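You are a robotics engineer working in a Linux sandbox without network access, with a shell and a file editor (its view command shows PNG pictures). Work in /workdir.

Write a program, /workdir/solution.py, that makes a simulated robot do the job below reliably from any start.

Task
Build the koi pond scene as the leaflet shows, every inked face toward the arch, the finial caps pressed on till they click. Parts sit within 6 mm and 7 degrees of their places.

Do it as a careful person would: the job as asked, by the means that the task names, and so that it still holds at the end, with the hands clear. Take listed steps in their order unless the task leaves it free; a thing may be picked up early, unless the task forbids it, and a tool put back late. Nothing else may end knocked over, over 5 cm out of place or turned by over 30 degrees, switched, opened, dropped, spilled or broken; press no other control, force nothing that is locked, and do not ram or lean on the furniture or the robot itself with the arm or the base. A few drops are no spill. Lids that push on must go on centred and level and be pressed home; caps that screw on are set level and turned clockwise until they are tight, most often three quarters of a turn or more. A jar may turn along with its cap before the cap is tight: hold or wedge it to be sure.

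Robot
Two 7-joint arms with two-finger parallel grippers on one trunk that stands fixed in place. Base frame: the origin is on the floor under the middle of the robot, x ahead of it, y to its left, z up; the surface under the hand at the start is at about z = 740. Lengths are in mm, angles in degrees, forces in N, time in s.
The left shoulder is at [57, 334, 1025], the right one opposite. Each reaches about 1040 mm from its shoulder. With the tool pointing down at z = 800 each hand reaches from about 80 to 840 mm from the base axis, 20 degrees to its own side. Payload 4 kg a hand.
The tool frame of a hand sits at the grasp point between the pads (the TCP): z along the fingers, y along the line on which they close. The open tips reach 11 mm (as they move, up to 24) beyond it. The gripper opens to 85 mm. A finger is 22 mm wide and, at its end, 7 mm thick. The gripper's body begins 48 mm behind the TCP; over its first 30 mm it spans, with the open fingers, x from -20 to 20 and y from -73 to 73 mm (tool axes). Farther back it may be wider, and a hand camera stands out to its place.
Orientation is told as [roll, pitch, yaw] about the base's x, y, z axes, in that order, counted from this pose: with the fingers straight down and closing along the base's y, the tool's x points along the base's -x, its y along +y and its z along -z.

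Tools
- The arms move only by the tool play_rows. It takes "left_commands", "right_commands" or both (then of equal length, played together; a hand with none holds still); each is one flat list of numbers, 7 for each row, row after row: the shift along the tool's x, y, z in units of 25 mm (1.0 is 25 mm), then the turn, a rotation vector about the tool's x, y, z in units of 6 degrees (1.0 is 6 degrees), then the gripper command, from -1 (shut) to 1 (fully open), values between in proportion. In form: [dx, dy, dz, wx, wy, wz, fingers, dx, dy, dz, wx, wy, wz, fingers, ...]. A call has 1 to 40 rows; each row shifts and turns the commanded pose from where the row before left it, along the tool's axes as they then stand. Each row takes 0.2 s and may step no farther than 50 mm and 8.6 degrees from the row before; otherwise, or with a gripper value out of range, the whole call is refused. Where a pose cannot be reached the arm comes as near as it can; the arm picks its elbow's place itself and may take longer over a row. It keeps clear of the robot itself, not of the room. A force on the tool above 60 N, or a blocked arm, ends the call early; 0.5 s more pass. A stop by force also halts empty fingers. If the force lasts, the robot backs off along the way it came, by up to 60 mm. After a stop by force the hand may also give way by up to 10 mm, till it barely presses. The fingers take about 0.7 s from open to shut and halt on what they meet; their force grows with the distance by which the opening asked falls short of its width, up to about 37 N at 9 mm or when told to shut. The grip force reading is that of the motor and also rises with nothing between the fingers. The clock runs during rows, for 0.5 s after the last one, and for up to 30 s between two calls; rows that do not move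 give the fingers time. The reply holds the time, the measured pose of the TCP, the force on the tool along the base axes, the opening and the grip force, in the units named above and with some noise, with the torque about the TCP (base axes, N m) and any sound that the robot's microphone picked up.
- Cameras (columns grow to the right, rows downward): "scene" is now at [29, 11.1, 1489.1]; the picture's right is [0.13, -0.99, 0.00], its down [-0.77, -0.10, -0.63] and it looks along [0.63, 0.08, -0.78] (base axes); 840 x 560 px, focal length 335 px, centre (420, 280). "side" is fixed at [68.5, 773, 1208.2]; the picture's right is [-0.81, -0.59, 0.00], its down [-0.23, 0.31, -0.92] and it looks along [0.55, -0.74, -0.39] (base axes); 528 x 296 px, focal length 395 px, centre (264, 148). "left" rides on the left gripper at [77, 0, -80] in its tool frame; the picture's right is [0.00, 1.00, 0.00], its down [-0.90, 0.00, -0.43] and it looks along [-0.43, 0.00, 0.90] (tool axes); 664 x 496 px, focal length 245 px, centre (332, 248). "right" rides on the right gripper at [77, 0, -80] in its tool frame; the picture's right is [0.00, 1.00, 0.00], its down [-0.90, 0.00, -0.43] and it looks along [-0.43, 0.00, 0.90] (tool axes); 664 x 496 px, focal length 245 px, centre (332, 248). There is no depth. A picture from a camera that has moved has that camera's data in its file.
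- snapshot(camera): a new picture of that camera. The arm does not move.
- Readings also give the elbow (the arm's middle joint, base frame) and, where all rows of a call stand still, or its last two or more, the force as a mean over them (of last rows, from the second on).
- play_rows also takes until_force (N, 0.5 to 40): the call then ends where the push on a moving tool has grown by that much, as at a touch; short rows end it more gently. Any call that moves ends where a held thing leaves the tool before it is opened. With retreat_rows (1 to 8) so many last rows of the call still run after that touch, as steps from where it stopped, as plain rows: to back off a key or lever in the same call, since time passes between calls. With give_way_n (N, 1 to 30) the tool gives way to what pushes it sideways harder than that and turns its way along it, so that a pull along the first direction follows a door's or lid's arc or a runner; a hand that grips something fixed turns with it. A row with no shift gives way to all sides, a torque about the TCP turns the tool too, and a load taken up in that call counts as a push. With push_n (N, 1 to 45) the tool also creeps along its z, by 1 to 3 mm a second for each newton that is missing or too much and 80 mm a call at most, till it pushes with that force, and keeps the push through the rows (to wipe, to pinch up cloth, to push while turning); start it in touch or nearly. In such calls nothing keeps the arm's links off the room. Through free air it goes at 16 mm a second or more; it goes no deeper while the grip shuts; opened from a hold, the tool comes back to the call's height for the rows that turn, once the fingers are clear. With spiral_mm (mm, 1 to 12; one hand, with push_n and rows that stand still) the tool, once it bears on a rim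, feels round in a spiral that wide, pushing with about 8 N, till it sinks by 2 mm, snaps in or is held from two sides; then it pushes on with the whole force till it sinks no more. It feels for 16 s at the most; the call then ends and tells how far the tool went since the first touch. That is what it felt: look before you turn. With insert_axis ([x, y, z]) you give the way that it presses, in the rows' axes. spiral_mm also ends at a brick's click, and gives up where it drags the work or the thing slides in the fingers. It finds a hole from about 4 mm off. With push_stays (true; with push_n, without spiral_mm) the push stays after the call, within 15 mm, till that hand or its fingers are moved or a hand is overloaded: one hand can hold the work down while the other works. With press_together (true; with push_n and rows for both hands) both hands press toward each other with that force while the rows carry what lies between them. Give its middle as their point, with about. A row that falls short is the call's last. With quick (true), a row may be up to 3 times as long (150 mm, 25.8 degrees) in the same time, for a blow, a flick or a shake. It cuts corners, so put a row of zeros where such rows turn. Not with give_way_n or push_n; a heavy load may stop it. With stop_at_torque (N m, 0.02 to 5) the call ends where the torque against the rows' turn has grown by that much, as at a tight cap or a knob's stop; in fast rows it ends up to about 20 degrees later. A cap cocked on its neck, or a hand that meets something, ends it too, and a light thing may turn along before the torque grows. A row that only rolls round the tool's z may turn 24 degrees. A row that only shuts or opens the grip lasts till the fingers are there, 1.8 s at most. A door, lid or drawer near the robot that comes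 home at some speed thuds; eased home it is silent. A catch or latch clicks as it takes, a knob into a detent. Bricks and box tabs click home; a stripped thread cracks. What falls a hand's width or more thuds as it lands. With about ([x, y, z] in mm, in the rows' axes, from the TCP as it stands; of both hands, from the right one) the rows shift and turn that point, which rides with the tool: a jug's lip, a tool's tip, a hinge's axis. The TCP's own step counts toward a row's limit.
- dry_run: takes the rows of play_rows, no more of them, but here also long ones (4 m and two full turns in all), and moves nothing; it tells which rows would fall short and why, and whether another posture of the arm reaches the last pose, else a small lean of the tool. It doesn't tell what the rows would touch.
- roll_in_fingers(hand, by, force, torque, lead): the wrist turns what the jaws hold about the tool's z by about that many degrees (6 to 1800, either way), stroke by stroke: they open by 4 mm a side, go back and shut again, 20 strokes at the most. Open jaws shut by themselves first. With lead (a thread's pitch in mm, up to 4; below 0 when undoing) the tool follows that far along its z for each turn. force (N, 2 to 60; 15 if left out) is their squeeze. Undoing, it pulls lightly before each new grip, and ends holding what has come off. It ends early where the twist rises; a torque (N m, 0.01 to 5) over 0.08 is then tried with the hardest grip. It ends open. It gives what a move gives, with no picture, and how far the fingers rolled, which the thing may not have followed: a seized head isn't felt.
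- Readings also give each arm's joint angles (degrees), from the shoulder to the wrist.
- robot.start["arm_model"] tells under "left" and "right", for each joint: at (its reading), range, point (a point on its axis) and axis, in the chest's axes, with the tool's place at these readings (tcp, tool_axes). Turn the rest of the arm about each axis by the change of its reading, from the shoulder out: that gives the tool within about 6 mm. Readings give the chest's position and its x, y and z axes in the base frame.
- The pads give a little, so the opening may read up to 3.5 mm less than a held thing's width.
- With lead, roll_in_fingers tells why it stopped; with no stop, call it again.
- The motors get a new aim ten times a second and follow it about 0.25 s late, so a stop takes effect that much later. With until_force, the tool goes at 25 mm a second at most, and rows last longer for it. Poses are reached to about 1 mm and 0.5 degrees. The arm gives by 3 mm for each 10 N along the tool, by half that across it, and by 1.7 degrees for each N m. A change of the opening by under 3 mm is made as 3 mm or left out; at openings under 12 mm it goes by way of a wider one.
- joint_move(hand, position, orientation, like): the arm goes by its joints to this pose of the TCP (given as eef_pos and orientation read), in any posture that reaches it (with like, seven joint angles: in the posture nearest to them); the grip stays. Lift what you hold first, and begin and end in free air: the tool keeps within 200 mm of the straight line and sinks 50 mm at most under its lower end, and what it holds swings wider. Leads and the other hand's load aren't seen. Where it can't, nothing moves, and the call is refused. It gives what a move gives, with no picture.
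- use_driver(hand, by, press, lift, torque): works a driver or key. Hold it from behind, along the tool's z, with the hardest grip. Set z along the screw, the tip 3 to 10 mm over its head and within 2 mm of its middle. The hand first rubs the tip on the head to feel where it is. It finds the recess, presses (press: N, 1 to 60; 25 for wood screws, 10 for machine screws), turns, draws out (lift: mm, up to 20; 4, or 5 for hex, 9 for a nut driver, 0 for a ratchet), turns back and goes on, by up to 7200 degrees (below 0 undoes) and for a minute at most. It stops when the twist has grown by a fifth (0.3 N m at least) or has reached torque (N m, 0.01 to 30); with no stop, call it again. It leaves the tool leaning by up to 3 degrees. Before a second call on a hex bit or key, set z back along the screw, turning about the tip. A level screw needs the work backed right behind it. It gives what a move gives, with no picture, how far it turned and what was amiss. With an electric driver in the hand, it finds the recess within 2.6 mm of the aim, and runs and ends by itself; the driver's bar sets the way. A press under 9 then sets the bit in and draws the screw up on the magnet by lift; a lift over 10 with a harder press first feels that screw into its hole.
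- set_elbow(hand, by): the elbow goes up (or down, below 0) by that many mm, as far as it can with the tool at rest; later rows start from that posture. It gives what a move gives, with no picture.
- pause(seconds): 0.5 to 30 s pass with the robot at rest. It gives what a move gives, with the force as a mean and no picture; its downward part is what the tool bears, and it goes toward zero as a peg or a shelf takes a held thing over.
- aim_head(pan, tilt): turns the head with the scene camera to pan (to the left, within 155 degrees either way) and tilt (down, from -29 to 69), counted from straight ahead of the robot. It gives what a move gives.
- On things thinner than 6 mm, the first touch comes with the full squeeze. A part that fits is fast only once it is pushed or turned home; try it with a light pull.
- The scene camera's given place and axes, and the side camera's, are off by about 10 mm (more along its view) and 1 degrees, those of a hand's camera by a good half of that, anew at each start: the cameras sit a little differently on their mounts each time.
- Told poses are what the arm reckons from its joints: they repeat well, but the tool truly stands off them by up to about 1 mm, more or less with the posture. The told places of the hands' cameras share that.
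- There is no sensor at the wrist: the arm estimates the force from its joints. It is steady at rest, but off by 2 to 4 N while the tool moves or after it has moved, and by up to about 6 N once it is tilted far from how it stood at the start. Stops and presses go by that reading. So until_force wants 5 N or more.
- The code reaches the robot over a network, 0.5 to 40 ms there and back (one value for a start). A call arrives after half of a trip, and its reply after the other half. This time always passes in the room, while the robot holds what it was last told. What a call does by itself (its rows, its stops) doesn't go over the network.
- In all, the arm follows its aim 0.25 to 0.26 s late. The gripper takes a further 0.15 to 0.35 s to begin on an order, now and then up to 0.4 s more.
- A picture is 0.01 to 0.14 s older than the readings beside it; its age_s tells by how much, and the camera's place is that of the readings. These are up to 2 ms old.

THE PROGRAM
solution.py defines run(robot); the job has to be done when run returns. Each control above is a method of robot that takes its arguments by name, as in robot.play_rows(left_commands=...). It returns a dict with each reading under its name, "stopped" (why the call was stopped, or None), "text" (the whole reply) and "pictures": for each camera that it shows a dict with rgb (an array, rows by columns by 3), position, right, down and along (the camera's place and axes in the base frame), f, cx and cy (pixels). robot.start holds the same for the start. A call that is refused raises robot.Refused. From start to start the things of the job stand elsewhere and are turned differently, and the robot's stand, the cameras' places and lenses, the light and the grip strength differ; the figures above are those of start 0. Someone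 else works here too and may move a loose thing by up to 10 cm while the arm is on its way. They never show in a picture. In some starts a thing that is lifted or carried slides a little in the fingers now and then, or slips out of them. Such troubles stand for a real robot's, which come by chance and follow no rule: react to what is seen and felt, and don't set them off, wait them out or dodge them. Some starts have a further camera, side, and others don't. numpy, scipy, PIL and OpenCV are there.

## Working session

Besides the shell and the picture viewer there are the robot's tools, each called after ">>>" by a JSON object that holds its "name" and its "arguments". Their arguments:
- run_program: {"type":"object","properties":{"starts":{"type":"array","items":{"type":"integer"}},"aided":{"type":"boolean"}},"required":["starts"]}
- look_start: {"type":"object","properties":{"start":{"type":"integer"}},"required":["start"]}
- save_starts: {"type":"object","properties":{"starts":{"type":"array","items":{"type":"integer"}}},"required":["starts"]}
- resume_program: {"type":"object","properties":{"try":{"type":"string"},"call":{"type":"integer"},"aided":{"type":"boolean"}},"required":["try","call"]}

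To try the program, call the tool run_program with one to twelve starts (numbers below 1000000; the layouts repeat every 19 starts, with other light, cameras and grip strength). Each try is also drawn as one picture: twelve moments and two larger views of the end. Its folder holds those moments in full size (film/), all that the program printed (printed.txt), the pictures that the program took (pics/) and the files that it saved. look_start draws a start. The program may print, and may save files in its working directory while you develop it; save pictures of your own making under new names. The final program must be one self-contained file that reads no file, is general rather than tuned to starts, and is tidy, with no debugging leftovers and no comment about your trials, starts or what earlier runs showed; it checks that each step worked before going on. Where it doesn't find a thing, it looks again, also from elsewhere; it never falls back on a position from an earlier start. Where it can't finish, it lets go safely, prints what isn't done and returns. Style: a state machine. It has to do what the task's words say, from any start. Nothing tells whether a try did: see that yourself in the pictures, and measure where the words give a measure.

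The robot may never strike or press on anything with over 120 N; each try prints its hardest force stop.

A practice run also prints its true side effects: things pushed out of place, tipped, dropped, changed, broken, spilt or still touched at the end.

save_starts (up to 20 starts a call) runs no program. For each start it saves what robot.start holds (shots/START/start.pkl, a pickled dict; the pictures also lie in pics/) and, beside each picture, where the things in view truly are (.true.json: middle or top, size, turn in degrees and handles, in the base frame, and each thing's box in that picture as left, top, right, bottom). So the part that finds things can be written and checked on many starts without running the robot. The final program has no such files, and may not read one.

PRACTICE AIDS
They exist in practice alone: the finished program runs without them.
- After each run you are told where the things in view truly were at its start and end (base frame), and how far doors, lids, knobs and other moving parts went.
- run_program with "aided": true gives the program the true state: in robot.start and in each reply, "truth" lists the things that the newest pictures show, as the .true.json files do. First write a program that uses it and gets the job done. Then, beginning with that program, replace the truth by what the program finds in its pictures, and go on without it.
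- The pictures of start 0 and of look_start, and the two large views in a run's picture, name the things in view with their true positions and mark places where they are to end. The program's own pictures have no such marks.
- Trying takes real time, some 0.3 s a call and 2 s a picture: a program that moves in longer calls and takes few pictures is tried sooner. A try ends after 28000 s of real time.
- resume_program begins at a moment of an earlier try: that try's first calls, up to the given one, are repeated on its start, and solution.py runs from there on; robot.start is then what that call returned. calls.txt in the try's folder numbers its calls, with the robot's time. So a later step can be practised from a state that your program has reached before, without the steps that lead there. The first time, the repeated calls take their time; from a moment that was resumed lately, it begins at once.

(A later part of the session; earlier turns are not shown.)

View /workdir/tmp/a.png

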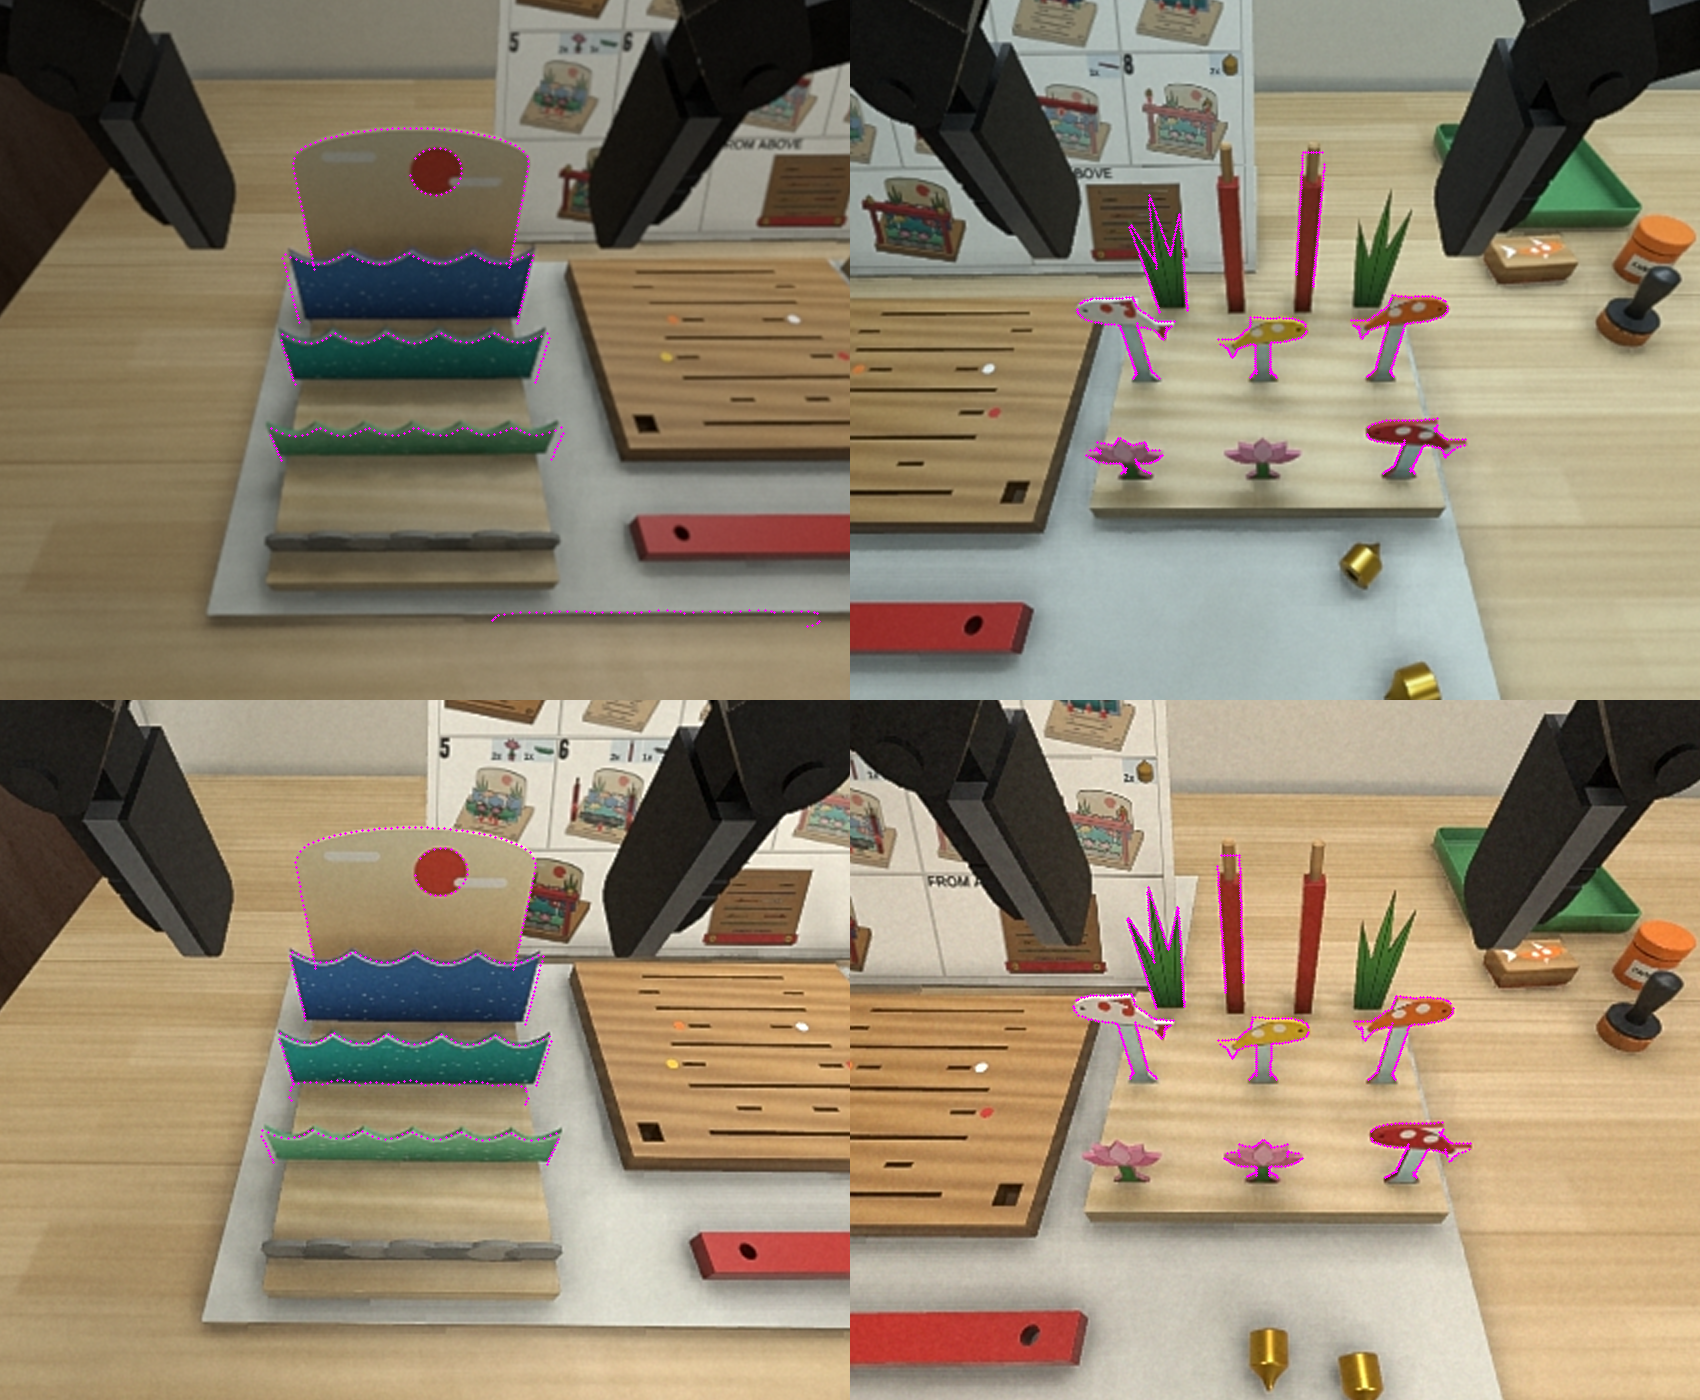

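```bash
cd /workdir; ls; ls src dev runs; cat src/a_geo.py src/b_vis.py
```

```text
dev
pics
runs
shots
solution.py
src
start0
tmp
dev:
cal1.py
cal2.py
cal3.py
cal4.py
cal5.py
e1.py
e2.py
e3.py
e4.py
e5.py
e6.py
e7.py
g.py
gp.py
lib0.py
lib1.py
logv.py
rec.py
rr.py
t1.py
t2.py
v.py

runs:
002_start0
003_start0
004_start0
005_start0
005_start19
006_start0
007_start0
008_start0
008_start12
008_start17
008_start9

src:
a_geo.py
b_vis.py
c_arm.py
d_parts.py
"""Builds the koi pond scene with two arms.

Lengths are in mm, angles in degrees. Poses are 4x4 matrices in the robot's base frame.
One hand carries a part while the camera of the other hand measures how it hangs over its place.
"""
import itertools

import cv2
import numpy as np
from scipy.spatial.transform import Rotation

inv = np.linalg.inv
norm = np.linalg.norm


# ---------------------------------------------------------------- geometry

def turn(v):
    """Rotation matrix (or matrices) of a rotation vector."""
    return Rotation.from_rotvec(np.array(v, float), degrees=True).as_matrix()


def turn_of(R):
    """Rotation vector of a rotation matrix or a pose."""
    return Rotation.from_matrix(R[:3, :3]).as_rotvec(degrees=True)


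def frame(p=(0, 0, 0), R=np.eye(3)):
    T = np.eye(4)
    T[:3, :3], T[:3, 3] = R, p
    return T


def twist(v):
    """Pose (or poses) of a shift v[:3] and a rotation vector v[3:]."""
    v = np.asarray(v, float)
    T = np.zeros(v.shape[:-1] + (4, 4))
    T[..., :3, :3], T[..., :3, 3], T[..., 3, 3] = turn(v[..., 3:]), v[..., :3], 1
    return T


def shift(x=0.0, y=0.0, z=0.0):
    return frame((x, y, z))


def spin(x=0.0, y=0.0, z=0.0):
    return frame(R=turn((x, y, z)))


def put(T, X):
    """Points X as seen from outside the frame (or frames) T."""
    return np.asarray(X, float) @ np.swapaxes(T[..., :3, :3], -1, -2) + (T[..., None, :3, 3] if T.ndim > 2 else T[:3, 3])


def unit(v):
    return v / np.maximum(norm(v, axis=-1, keepdims=True), 1e-9)


def span(low, high, step):
    return np.linspace(low, high, int(round((high - low) / step)) + 1)


def mesh(*axes):
    """All combinations of the values on the axes, one to a row."""
    return np.stack(np.meshgrid(*[np.atleast_1d(a).astype(float) for a in axes], indexing='ij'), -1).reshape(-1, len(axes))


DOWN = frame(R=np.diag([-1.0, 1.0, -1.0]))    # the tool with its fingers straight down


class Trouble(Exception):
    """A step did not work."""


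# ---------------------------------------------------------------- pictures

class View:
    """A picture with its camera's pose."""

    def __init__(self, picture):
        u, _, vt = np.linalg.svd(np.array([picture['right'], picture['down'], picture['along']], float).T)
        self.told = self.pose = frame(picture['position'], u @ vt)
        self.rgb = np.asarray(picture['rgb'], np.float32)
        self.f, self.centre = picture['f'], np.array([picture['cx'], picture['cy']]) - 0.5
        self.white = np.ones(3)

    @property
    def eye(self):
        return self.pose[:3, 3]

    def project(self, X, pose=None):
        q = put(inv(self.pose if pose is None else pose), X)
        return self.centre + self.f * q[..., :2] / np.maximum(q[..., 2:], 1.0)

    def inside(self, pixels, margin=3):
        return ((pixels > margin) & (pixels < np.array(self.rgb.shape[1::-1]) - 1 - margin)).all(-1)

    def pick(self, pixels, image=None, method=cv2.INTER_LINEAR):
        """The image's values at a two-dimensional array of pixels."""
        return cv2.remap(self.rgb if image is None else image, np.clip(pixels, -9, 9999).astype(np.float32), None, method)

    def edges(self, X, along, outward, reach, channel=None):
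        """Looks for an edge up to `reach` pixels to either side of each point.

        `channel` weighs the colours so that they rise outward; without it any change of colour counts.
        Gives the pixels, the outward directions in the picture, the edges' offsets and their strengths.
        """
        pixels = self.project(X)
        t = unit(self.project(X + 0.1 * along) - pixels)
        n = t[:, ::-1] * (1, -1)
        n *= np.where(((self.project(X + 0.1 * outward) - pixels) * n).sum(1) < 0, -1, 1)[:, None]
        steps = span(-reach - 0.75, reach + 0.75, 0.25)
        line = pixels[:, None] + steps[None, :, None] * n[:, None]
        profile = np.mean([self.pick(line + k * t[:, None], method=cv2.INTER_CUBIC) for k in (-0.6, 0, 0.6)], 0)
        slope = profile[:, 4:] - profile[:, :-4]
        slope = norm(slope, axis=2) if channel is None else (slope * channel[:, None]).sum(2)
        peaks = (slope[:, 1:-1] >= slope[:, :-2]) & (slope[:, 1:-1] >= slope[:, 2:])
        i = np.argmax(np.where(peaks, slope[:, 1:-1], 0) * np.exp(-0.5 * (steps[3:-3] / reach) ** 2), 1)
        k = np.arange(len(i))
        before, top, after = slope[k, i], slope[k, i + 1], slope[k, i + 2]
        offset = steps[i + 3] + 0.125 * np.clip((before - after) / np.minimum(before - 2 * top + after, -1e-6), -1, 1)
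        return pixels, n, offset, top * peaks[k, i] * self.inside(pixels, reach + 2)


def robust_fit(residuals, start, information, mean, rounds=4):
    """Least squares with a Gaussian prior that sets outliers aside; gives the answer and its information."""
    x = np.array(start, float)
    r = residuals(x)
    J = np.stack([(residuals(x + 0.01 * e) - r) / 0.01 for e in np.eye(len(x))], 1)
    for k in range(rounds + 1):
        weight = 1 / (1 + (r / (1.0 if k > 1 else 3.0)) ** 2)
        H = information + J.T @ (J * weight[:, None])
        x -= np.linalg.solve(H, J.T @ (weight * r) + information @ (x - mean))
        r = residuals(x)
    return x, H


# ---------------------------------------------------------------- the base and the calibration

PITCH = 19.0                                  # between the rows of slots; row 0 is at the back
BASE_SIZE = np.array([188.0, 230.0, 20.0])
SOCKETS = [(-76.0, 99.0), (-76.0, -99.0)]
HOLES = ([((4 - row) * PITCH, 0.0, 3.7, 121.2) for row in range(0, 9, 2)]
         + [((4 - row) * PITCH, s * y, 3.7, 17.2) for row, y in ((1, 60), (3, 32), (5, 50), (7, 26)) for s in (1, -1)]
         + [(x, y, 14.8, 14.8) for x, y in SOCKETS])


def hole_edges():
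    """Points on the rims of the base's holes, in facing pairs, with their outward directions and their holes."""
    rows = []
    for k, (x, y, dx, dy) in enumerate(HOLES):
        for t in span(-0.5, 0.5, 1 / max(4, dy // 9))[1:-1]:
            rows += [(x + s * dx / 2, y + t * dy, 0, s, 0, 0, k) for s in (1, -1)]
        for t in (-0.25, 0, 0.25) if dx > 10 else (0, 0):
            rows += [(x + t * dx, y + s * dy / 2, 0, 0, s, 0, k) for s in (1, -1)]
    rows = np.array(rows, float)
    return rows[:, :3], rows[:, 3:6], rows[:, 6].astype(int)


def border_edges():
    """Points on the border of the base's top, with their outward directions."""
    N = np.repeat([[1.0, 0, 0], [-1, 0, 0], [0, 1, 0], [0, -1, 0]], 14, 0)
    t = np.tile(span(-0.92, 0.92, 1.84 / 13), 4)[:, None]
    return (N + t * np.cross(N, (0, 0, 1))) * BASE_SIZE / 2, N


def find_base(view, top):
    """The base's rough pose from its pattern of slots, or None; `top` is about the height of its top."""
    best, scale = (0.55, None), 2.0
    filled = cv2.morphologyEx(view.rgb, cv2.MORPH_CLOSE, np.ones((9, 9), np.uint8))
    wood = (filled[..., 0] > 1.3 * filled[..., 2] + 10) & (filled[..., 1] > 0.55 * filled[..., 0])
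    slots = np.clip(np.log((filled[..., 0] + 10) / (view.rgb[..., 0] + 10)) - 0.1, 0, 0.5) * wood
    pattern = np.zeros((1200, 1200), np.float32)
    for x, y, dx, dy in HOLES:
        cv2.rectangle(pattern, np.int32(4 * np.array([y - dy / 2, x - dx / 2]) + 600), np.int32(4 * np.array([y + dy / 2, x + dx / 2]) + 599), 1.0, -1)
    pattern = cv2.GaussianBlur(cv2.resize(pattern, (150, 150), interpolation=cv2.INTER_AREA), (0, 0), 0.8)
    xs, ys = span(200, 1000, scale), span(-500, 500, scale)
    for z in top + span(-30, 30, 10):
        floor = cv2.GaussianBlur(view.pick(view.project(mesh(xs, ys, z)).reshape(len(xs), len(ys), 2), slots), (0, 0), 0.6)
        floor += 0.03 * (np.indices(floor.shape).sum(0) % 2).astype(np.float32)   # so that bare ground scores low
        for yaw in span(-24, 24, 2):
            turned = cv2.warpAffine(pattern, cv2.getRotationMatrix2D((74.5, 74.5), -yaw, 1), (150, 150))[22:128, 15:135]
            _, score, _, (j, i) = cv2.minMaxLoc(cv2.matchTemplate(floor, turned, cv2.TM_CCOEFF_NORMED))
            if score > best[0]:
                best = score, np.array([xs[i] + 52.5 * scale, ys[j] + 59.5 * scale, z, yaw])
    return best[1]


class Tracker:
    """A Kalman filter for the base's place and for what is amiss in the told poses.

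    For each arm it holds the camera's error on its mount, the offsets of the seven joints, and
    a small remainder that lasts only while the arm stays near its posture.
    """
    MOUNT, JOINTS, REMAINDER = np.arange(6), np.arange(6, 13), np.arange(13, 19)
    BASE = np.arange(38, 42)
    SPREAD = np.array([4.0] * 3 + [0.6] * 3 + [0.12] * 7 + [0.25] * 3 + [0.04] * 3)

    def __init__(self):
        self.x = np.zeros(42)
        self.P = np.diag(np.r_[self.SPREAD, self.SPREAD, np.ones(4)] ** 2)
        self.postures = {}
        self.placed = False
        self.filled = set()                   # holes that hold a part
        self.hides = lambda view, X: np.zeros(len(X), bool)
        self.whites = {}                      # the mat's colour in each camera
        self.support = 0                      # how many edges agreed in the last picture

    @staticmethod
    def base_at(v):
        return shift(*v[:3]) @ spin(z=v[3])

    @property
    def base(self):
        return self.base_at(self.x[self.BASE])

    def place_base(self, v):
        self.x[self.BASE], self.placed = v, True
        self.P[self.BASE, :] = self.P[:, self.BASE] = 0
        self.loosen(8.0, 2.0)
        self.P[40, 40] = 10.0 ** 2

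    def loosen(self, distance, angle):
        """The base may have slid."""
        self.P[self.BASE, self.BASE] += np.array([distance, distance, 0, angle]) ** 2

    def follow(self, arm):
        """Lets the remainder fade as the arm changes its posture; gives the arm's place in the state."""
        first, q = 19 * (arm.side < 0), arm.read('joint angles')
        keep = np.exp(-(norm(q - self.postures.setdefault(arm.name, q)) / 40) ** 2)
        if keep < 0.9:
            i = first + self.REMAINDER
            self.x[i] *= keep
            self.P[i, :] *= keep
            self.P[:, i] *= keep
            self.P[i, i] += (1 - keep ** 2) * self.SPREAD[self.REMAINDER] ** 2
            self.postures[arm.name] = q
        return first

    def error_of(self, v, joints, tcp):
        points, axes = joints
        offsets, remainder = v[self.JOINTS], v[self.REMAINDER]
        d = np.radians(offsets) @ np.cross(axes, tcp - points) + remainder[:3]
        return frame(tcp + d, turn(offsets @ axes + remainder[3:])) @ frame(-tcp)

    def arm_error(self, arm):
        first = self.follow(arm)
        return self.error_of(self.x[first:first + 19], arm.joints(), arm.read('eef_pos'))

    def measure(self, view, base, reach):
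        """The base's edges in a picture: points in the base's frame, their pixels and their directions there."""
        X, N, hole = hole_edges()
        border, out = border_edges()
        facing = ((put(inv(base), view.eye) - border) * out).sum(1) > 0
        border[facing, 2] = -BASE_SIZE[2]
        channel = np.vstack([np.tile([0.7, 0.3, 0], (len(X), 1)), np.tile([-1.0, 0, 1], (len(border), 1))])
        m, X, N = len(X), np.vstack([X, border]), np.vstack([N, out]) @ base[:3, :3].T
        pixels, n, offset, strength = view.edges(put(base, X), np.cross(N, (0, 0, 1)), N, reach, channel)
        beside = view.pick((pixels + (offset + np.r_[np.full(m, 2.0), np.full(len(X) - m, -2.5)])[:, None] * n)[None])[0]
        good = (strength > 0.09 * beside[:, 0] + 2) & (beside[:, 0] > 1.15 * beside[:, 2] + 5) & ~self.hides(view, put(base, X))
        good[:m] &= ~np.isin(hole, list(self.filled))
        good[:m] = np.repeat(good[:m].reshape(-1, 2).all(1), 2)
        offset[:m] -= np.repeat(offset[:m].reshape(-1, 2).mean(1), 2)
        return X[good], (pixels + offset[:, None] * n)[good], n[good]

    def update(self, arm, view):
        """Fits the base in a picture and sets the picture's true pose."""
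        first = self.follow(arm)
        joints, tcp = arm.joints(), arm.read('eef_pos')

        def camera(x):
            v = x[first:first + 19]
            return self.error_of(v, joints, tcp) @ view.told @ twist(v[self.MOUNT])

        def corners(x):
            return view.project(put(self.base_at(x[self.BASE]), mesh((-60, 60), (-60, 60), 0)), camera(x)).ravel()

        view.pose, view.white, self.support = camera(self.x), self.whites.get(arm.name, view.white), 0
        if not self.placed:
            return
        J = np.stack([(corners(self.x + 0.01 * e) - corners(self.x)) / 0.01 for e in np.eye(42)], 1)
        doubt = np.sqrt(np.diag(J @ self.P @ J.T).max())
        x, information = self.x, inv(self.P)
        for reach in [r for r in (9, 6, 4) if r < 3 * doubt] + [3, 2, 1.5]:
            X, pixels, n = self.measure(view, self.base_at(x[self.BASE]), reach)
            if len(X) < 12:
                view.pose = camera(self.x)
                return

            def residuals(x):
                return ((view.project(put(self.base_at(x[self.BASE]), X), camera(x)) - pixels) * n).sum(1) / (0.2 * reach)
            x, H = robust_fit(residuals, x, information, self.x)
            view.pose = camera(x)
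        self.x, self.P = x, inv(H)
        self.misfit = np.abs(residuals(x))
        self.support = int((self.misfit < 1.5).sum())
        if arm.name not in self.whites and self.support > 150:
            border, out = border_edges()
            mat = view.pick(view.project(put(self.base, border + 12 * out - (0, 0, BASE_SIZE[2])))[None])[0]
            mat = np.median(mat[mat[:, 2] >= np.median(mat[:, 2])], 0)
            view.white = self.whites[arm.name] = mat / mat.mean()
```

```bash
cd /workdir; cat src/c_arm.py src/d_parts.py
```

```text
# ---------------------------------------------------------------- arms

TIP = 24.0                                    # from the grasp point to the shut fingertips
WRIST = 309.0                                 # from the grasp point back to the wrist's centre
REACH = (275.0, 726.0)                        # usable distances from the shoulder to the wrist's centre
CAMERA = frame((77, 0, -80), turn((0, -25.3, 0)) @ turn((0, 0, 90)))   # a hand camera in the tool frame


class Arm:
    """One arm: its readings, its calibrated pose and its moves."""

    def __init__(self, rig, name):
        self.rig, self.name = rig, name
        self.side = 1 if name == 'left' else -1
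        self.model = rig.robot.start['arm_model'][name]
        self.aim = self.told
        self.width = self.opening

    def read(self, key):
        return np.array(self.rig.state[f'{self.name}_{key}'], float)

    @property
    def opening(self):
        return float(self.read('opening'))

    @property
    def told(self):
        R = Rotation.from_euler('xyz', self.read('orientation'), degrees=True).as_matrix()
        return frame(self.read('eef_pos'), R) @ DOWN

    @property
    def error(self):
        """What turns a told pose into the true one, in the present posture."""
        return self.rig.tracker.arm_error(self)

    @property
    def pose(self):
        return self.error @ self.told

    def joints(self):
        """A point on each joint's axis, and the axes."""
        T = frame(self.rig.state['chest position'], np.array(self.rig.state['chest axes'], float).T)
        points, axes = [], []
        for point, axis, at, now in zip(self.model['point'], self.model['axis'], self.model['at'], self.read('joint angles')):
            point, axis = np.array(point, float), unit(np.array(axis, float))
            points.append(put(T, point))
            axes.append(T[:3, :3] @ axis)
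            T = T @ frame(point, turn(axis * (now - at))) @ frame(-point)
        return np.array(points), np.array(axes)

    def slack(self, T):
        """How far the wrist stays inside its reach at this tool pose."""
        shoulder = put(frame(self.rig.state['chest position']), (57, 334 * self.side, 0))
        distance = norm(put(T, (0, 0, -WRIST)) - shoulder)
        return min(distance - REACH[0], REACH[1] - distance)

    def rows(self, start, targets, step, angle):
        """Rows that lead the tool along straight lines through told poses."""
        rows = []
        for target in targets:
            d, w = target[:3, 3] - start[:3, 3], turn_of(inv(start) @ target)
            n = int(max(1, np.ceil(norm(d) / step), np.ceil(norm(w) / angle)))
            for i in range(n):
                R = start[:3, :3] @ turn(w * i / n)
                rows.append([*(R.T @ d / n / 25), *(w / n / 6), np.clip(self.width / 42.5 - 1, -1, 1)])
            start = target
        return rows

    def play(self, rows, **options):
        """Plays rows; False if the robot stopped them."""
        for i in range(0, len(rows), 40):
            commands = [float(v) for row in rows[i:i + 40] for v in row]
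            reply = self.rig.call('play_rows', **{f'{self.name}_commands': commands}, **options)
            if reply['stopped']:
                self.aim = self.told
                return False
        return True

    def go(self, *targets, step=40.0, angle=8.0, width=None, **options):
        """Moves through true poses; False if the robot stopped on the way."""
        if width is not None:
            self.width = width
        undo = inv(self.error)
        targets = [undo @ T for T in targets]
        rows = self.rows(self.aim, targets, step, angle)
        self.aim = targets[-1]
        done = self.play(rows, **options)
        miss = inv(self.aim) @ self.told
        if not options and (norm(miss[:3, 3]) > 5 or norm(turn_of(miss)) > 2.5):
            self.aim = self.told
            return False
        return done

    def steer(self, target, **options):
        """Like go, but makes up for how far the arm now lags behind its aim."""
        self.aim = self.told
        return self.go(target, **options)

    def can_go(self, *targets):
        if min(self.slack(T) for T in targets) < 0:
            return False
        rows = self.rows(self.aim, targets, 1000, 45)
        try:
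            reply = self.rig.robot.dry_run(**{f'{self.name}_commands': [float(v) for row in rows for v in row]})
        except self.rig.robot.Refused:
            return False
        return 'fall short' not in reply['text']

    def grip(self, width):
        self.width = width
        self.play(self.rows(self.aim, [self.aim] * 2, 1, 1))

    def look(self):
        """A picture from this hand, which also refines the calibration and the base's place."""
        view = self.rig.picture(self.name)
        self.rig.tracker.update(self, view)
        return view


class Rig:
    """The robot with its latest readings."""

    def __init__(self, robot):
        self.robot, self.state = robot, robot.start
        self.left, self.right = Arm(self, 'left'), Arm(self, 'right')
        self.tracker = Tracker()
        self.clicks = 0

    def call(self, tool, **arguments):
        self.state = getattr(self.robot, tool)(**arguments)
        self.clicks += 'click' in self.state['text'].lower()
        return self.state

    def picture(self, camera):
        return View(self.robot.snapshot(camera=camera)['pictures'][camera])

    def other(self, arm):
        return self.right if arm is self.left else self.left


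def looking(point, distance, elevation, azimuth):
    """The tool pose at which the hand camera faces a point; at azimuth 0 it looks along x."""
    level = frame(R=np.array([[0, 0, 1], [1, 0, 0], [0, 1, 0]], float))
    return frame(point) @ spin(z=azimuth) @ spin(y=elevation) @ shift(-distance) @ level @ inv(CAMERA)


# ---------------------------------------------------------------- the parts
# A part's frame has its origin in the middle of the tab, level with the top of the board that it
# stands in; x points away from its inked face, y to the left and z up.

TAB = 13.5
INK = dict(beige=(1.33, 1.17, 0.88), sun=(2.4, 0.6, 0.4), blue=(0.3, 0.9, 1.8), teal=(0.2, 1.5, 1.3),
           green=(0.8, 1.5, 0.7), reed=(0.65, 1.9, 0.45), grey=(1.1, 1.03, 0.87), stalk=(0.9, 1.08, 1.02),
           white=(1.05, 1.03, 0.92), orange=(1.95, 0.8, 0.25), yellow=(1.5, 1.3, 0.2), red=(2.4, 0.33, 0.27),
           pink=(1.35, 0.75, 0.9), post=(2.2, 0.45, 0.35), peg=(1.4, 1.05, 0.55))


def mirrored(points):
    return [(-y, z) for y, z in points[::-1]]


def oval(y, z, a, b, start=0, end=360):
    return [(y + a * np.cos(t), z + b * np.sin(t)) for t in np.radians(span(start, end, 15))]


def tab(width):
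    side = [(0, -TAB), (width / 2 - 1, -TAB), (width / 2, 3 - TAB), (width / 2, 0)]
    return mirrored(side[1:]) + side[1:]


def panel(ink, top):
    return [(ink, [(-86, 0)] + tab(120) + [(86, 0)] + top + [(-86, 0)])]


def wave(ink, height, scallops):
    return panel(ink, [(86 - 172 * t / scallops, height - 10 * abs(np.sin(np.pi * t))) for t in span(0, scallops, 0.125)])


def koi(ink, fins, rise, facing):
    back = [(5, 42.9), (14, 44.1), (22, 46.6), (27, 50.1), (28.3, 54.3), (27.4, 58.2), (23, 61.6), (17.4, 63.3), (10.8, 63.7), (4, 63.2)]
    lines = [(ink, back), (fins, [(4, 63.2), (-7.2, 64.6), (-7.9, 55.4)]), (ink, [(-7.9, 55.4), (-17.9, 43.2)]),
             (fins, [(-17.9, 43.2), (-29.2, 42.9), (-23.4, 37.4), (-20.9, 27.1), (-16.7, 37.1)]),
             (ink, [(-16.7, 37.1), (-11.4, 40.1), (-5, 41.9)])]
    lines = [(name, [(y, z + rise) for y, z in line]) for name, line in lines]
    lines += [('stalk', [(-5, 41.9 + rise), (-5, 9.5), (-10, 0), (-8, 0)]), (ink, tab(16)),
              ('stalk', [(8, 0), (10, 0), (5, 9.5), (5, 42.9 + rise)])]
    return lines if facing > 0 else [(name, mirrored(line)) for name, line in lines[::-1]]


def pebbles():
    ys = span(-80.5, 80.5, 2.3)[::-1]
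    tops = [11 + (13.5 if k % 2 else 11) * np.sqrt(np.clip(1 - ((ys - 22 * (k - 3)) / 14.5) ** 2, 0, 1)) for k in range(7)]
    return [('grey', [(-80.5, 0)] + tab(120) + [(80.5, 0)] + list(zip(ys, np.max(tops, 0))) + [(-80.5, 0)])]


PETALS = [(4, 21), (10.3, 20), (17.3, 23.2), (22, 30.8), (13.4, 31.7), (13.7, 40.8), (5.3, 37.2), (0, 45.8)]
STEM = [(8, 0), (10, 0), (4, 8), (4, 21)]
LILY = [('pink', tab(16)), ('reed', STEM), ('pink', PETALS + mirrored(PETALS[:-1])), ('reed', mirrored(STEM))]
REED = [('reed', [(-11, 0)] + tab(16) + [(11, 0), (15.3, 59), (17.6, 86), (5.3, 49), (4.7, 67), (0, 108.5), (-4.9, 67),
                                       (-5.9, 58), (-17.4, 94), (-15.7, 63.5), (-11, 0)])]
POST = [('post', [(-7, 0), (-7, -TAB), (7, -TAB), (7, 115), (-7, 115), (-7, 0)])]
SKY = panel('beige', oval(0, 100, 86, 25.5, 0, 180))
SUN = [('sun', oval(-18.5, 93.5, 19, 19, 30, 360))]


def trace(lines, step):
    """Points along anticlockwise lines, with their directions and their inks."""
    points, along, inks = [], [], []
    for ink, line in lines:
        line = np.c_[np.zeros(len(line)), line]
        d = np.diff(line, axis=0)
        ends = np.cumsum(norm(d, axis=1))
        n = max(1, round(ends[-1] / step))
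        for s in (np.arange(n) + 0.5) * ends[-1] / n:
            i = np.searchsorted(ends, s)
            points.append(line[i + 1] - unit(d[i]) * (ends[i] - s))
            along.append(unit(d[i]))
            inks.append(INK[ink])
    return np.array(points), np.array(along), np.array(inks)


class Shape:
    """A flat part: its outline, the lines inked on it, and how to find it in a picture."""

    def __init__(self, outline, marks=(), thickness=3.0):
        self.polygon = np.array([p for _, line in outline for p in line], np.float32)
        self.half = thickness / 2
        self.low, self.high = np.r_[-self.half, self.polygon.min(0)], np.r_[self.half, self.polygon.max(0)]
        step = 4.0 if self.high[1] > 50 else 2.0
        self.points, self.along, self.inks = trace(outline + list(marks), step)
        self.out = np.cross(self.along, (1, 0, 0))
        self.rim = np.arange(len(self.points)) < len(trace(outline, step)[0])
        grid = mesh(0, span(self.low[1], self.high[1], 5), span(self.low[2], self.high[2], 5))
        face = np.vstack([grid[self.covers(grid)], self.points[self.rim]])
        self.cloud = np.vstack([face - (self.half, 0, 0), face + (self.half, 0, 0)])

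    def covers(self, X, margin=0.0):
        return np.array([cv2.pointPolygonTest(self.polygon, (float(y), float(z)), True) > -margin for _, y, z in X], bool)

    def hides(self, pose, eye, X):
        """Which of the points it hides from the eye."""
        eye, X = put(inv(pose), eye), put(inv(pose), X)
        t = eye[0] / np.where(np.abs(eye[0] - X[:, 0]) < 1e-6, 1e-6, eye[0] - X[:, 0])
        hit = eye + t[:, None] * (X - eye)
        hidden = (t > 0) & (t < 1) & (np.abs(X[:, 0]) > self.half + 0.5) & ((hit > self.low - 4) & (hit < self.high + 4))[:, 1:].all(1)
        hidden[hidden] = self.covers(hit[hidden], 1.5 + self.half)
        return hidden

    def seen_from(self, view, pose):
        """The outline's points as they bound the part in the picture, and how wide its sides show there."""
        to_eye = put(inv(pose), view.eye) - self.points
        front = np.sign(to_eye[:, 0])
        side = np.maximum((to_eye * self.out).sum(1), 0) / norm(to_eye, axis=1) * 2 * self.half * self.rim
        return self.points + np.outer(np.where(side > 0, -front, front) * self.half, (1, 0, 0)), side

    def scores(self, view, poses, use, gap=1.6):
        """For each pose, the share of the outline that has the right colour within and another without."""
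        X, side = self.seen_from(view, poses[len(poses) // 2])
        face = self.points + (np.sign(put(inv(poses[len(poses) // 2]), view.eye)[0]) * self.half, 0, 0)
        within, without = (face - gap * self.out)[use], (X + gap * self.out)[use]
        inks = (self.inks[use] / self.inks[use].sum(1, keepdims=True)).astype(np.float32)
        spread = 0.045 + 0.2 * norm(inks - 1 / 3, axis=1)
        image, result = view.rgb / view.white.astype(np.float32), []
        for some in np.array_split(poses, len(poses) // 4000 + 1):
            a, b = (view.pick(view.project(put(some, P)), image) + 3 for P in (within, without))
            total = a.sum(2)
            like = np.exp(-0.5 * ((a / total[..., None] - inks) ** 2).sum(2) / spread ** 2)
            contrast = np.minimum(np.abs(a - b).sum(2) / (0.25 * total + 10), 1)
            result.append((like * contrast).mean(1))
        return np.concatenate(result)

    def refine(self, view, pose, free, use):
        """Fits the outline to the picture's edges, moving the pose along the `free` axes of its twist."""
        axes = np.eye(6)[list(free)]
        for reach in (2.5, 1.5, 1.5):
            X, side = (a[use] for a in self.seen_from(view, pose))
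            R = pose[:3, :3].T
            pixels, n, offset, strength = view.edges(put(pose, X), self.along[use] @ R, self.out[use] @ R, reach)
            weight = np.clip(strength / 20, 0, 1) / (0.2 * reach + 0.5 * side)

            def residuals(v):
                return (((view.project(put(pose @ twist(v @ axes), X)) - pixels) * n).sum(1) - offset) * weight
            v, _ = robust_fit(residuals, np.zeros(len(free)), np.eye(len(free)) / 4, 0)
            pose = pose @ twist(v @ axes)
        return pose

    def match(self, view, poses, free, use):
        """The best of the poses, refined, and its score."""
        few = use & (np.cumsum(use) % max(1, use.sum() // 60) == 0)
        leaders = poses[np.argsort(-self.scores(view, poses, few, 2.2))[:200]]
        pose = self.refine(view, leaders[np.argmax(self.scores(view, leaders, use))], free, use)
        return pose, float(self.scores(view, pose[None], use)[0])


class Part:
    """A part that stands in the base: its hole, where the fingertips take it and how the hand may lean."""

    def __init__(self, name, shape, hole, hand, hold, leans):
        self.name, self.shape, self.hole, self.hand, self.hold, self.leans = name, shape, hole, hand, hold, leans
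        self.seat = shift(*HOLES[hole][:2])
        self.pose = None                      # where it was last seen
        self.seated = False


def kit():
    """The parts in the leaflet's order."""
    reed, lily, post = Shape(REED), Shape(LILY), Shape(POST, thickness=14.0)
    return [Part('left reed', reed, 5, 'right', (0, 58), (25, 35, 45, 55)),
            Part('right reed', reed, 6, 'right', (0, 62), (5, 12, 20, 28)),
            Part('sky', Shape(SKY, SUN), 0, 'left', (8, 98), (20, 28, 36, 10)),
            Part('blue wave', Shape(wave('blue', 70.5, 4)), 1, 'left', (72, 44), (50, 58, 44)),
            Part('orange koi', Shape(koi('orange', 'white', 18, -1)), 7, 'right', (0, 66), (15, 25, 35, 45)),
            Part('white koi', Shape(koi('white', 'sun', 18, 1)), 8, 'right', (0, 66), (5, 15, 25, 35)),
            Part('teal wave', Shape(wave('teal', 52.5, 5)), 2, 'left', (70, 28), (50, 58, 44)),
            Part('yellow koi', Shape(koi('yellow', 'white', 0, -1)), 9, 'right', (0, 48), (15, 25, 35, 45)),
            Part('red koi', Shape(koi('red', 'white', 0, 1)), 10, 'right', (0, 48), (5, 15, 25, 35)),
            Part('green wave', Shape(wave('green', 36.5, 6)), 3, 'left', (68, 15), (55, 48)),
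            Part('left lily', lily, 11, 'right', (0, 27), (10, 20, 30, 40)),
            Part('right lily', lily, 12, 'right', (0, 27), (5, 15, 25, 35)),
            Part('pebbles', Shape(pebbles()), 4, 'left', (62, 9), (25, 35, 15)),
            Part('left post', post, 13, 'right', (0, 80), (15, 25, 35, 45)),
            Part('right post', post, 14, 'right', (0, 80), (5, 15, 25))]
```

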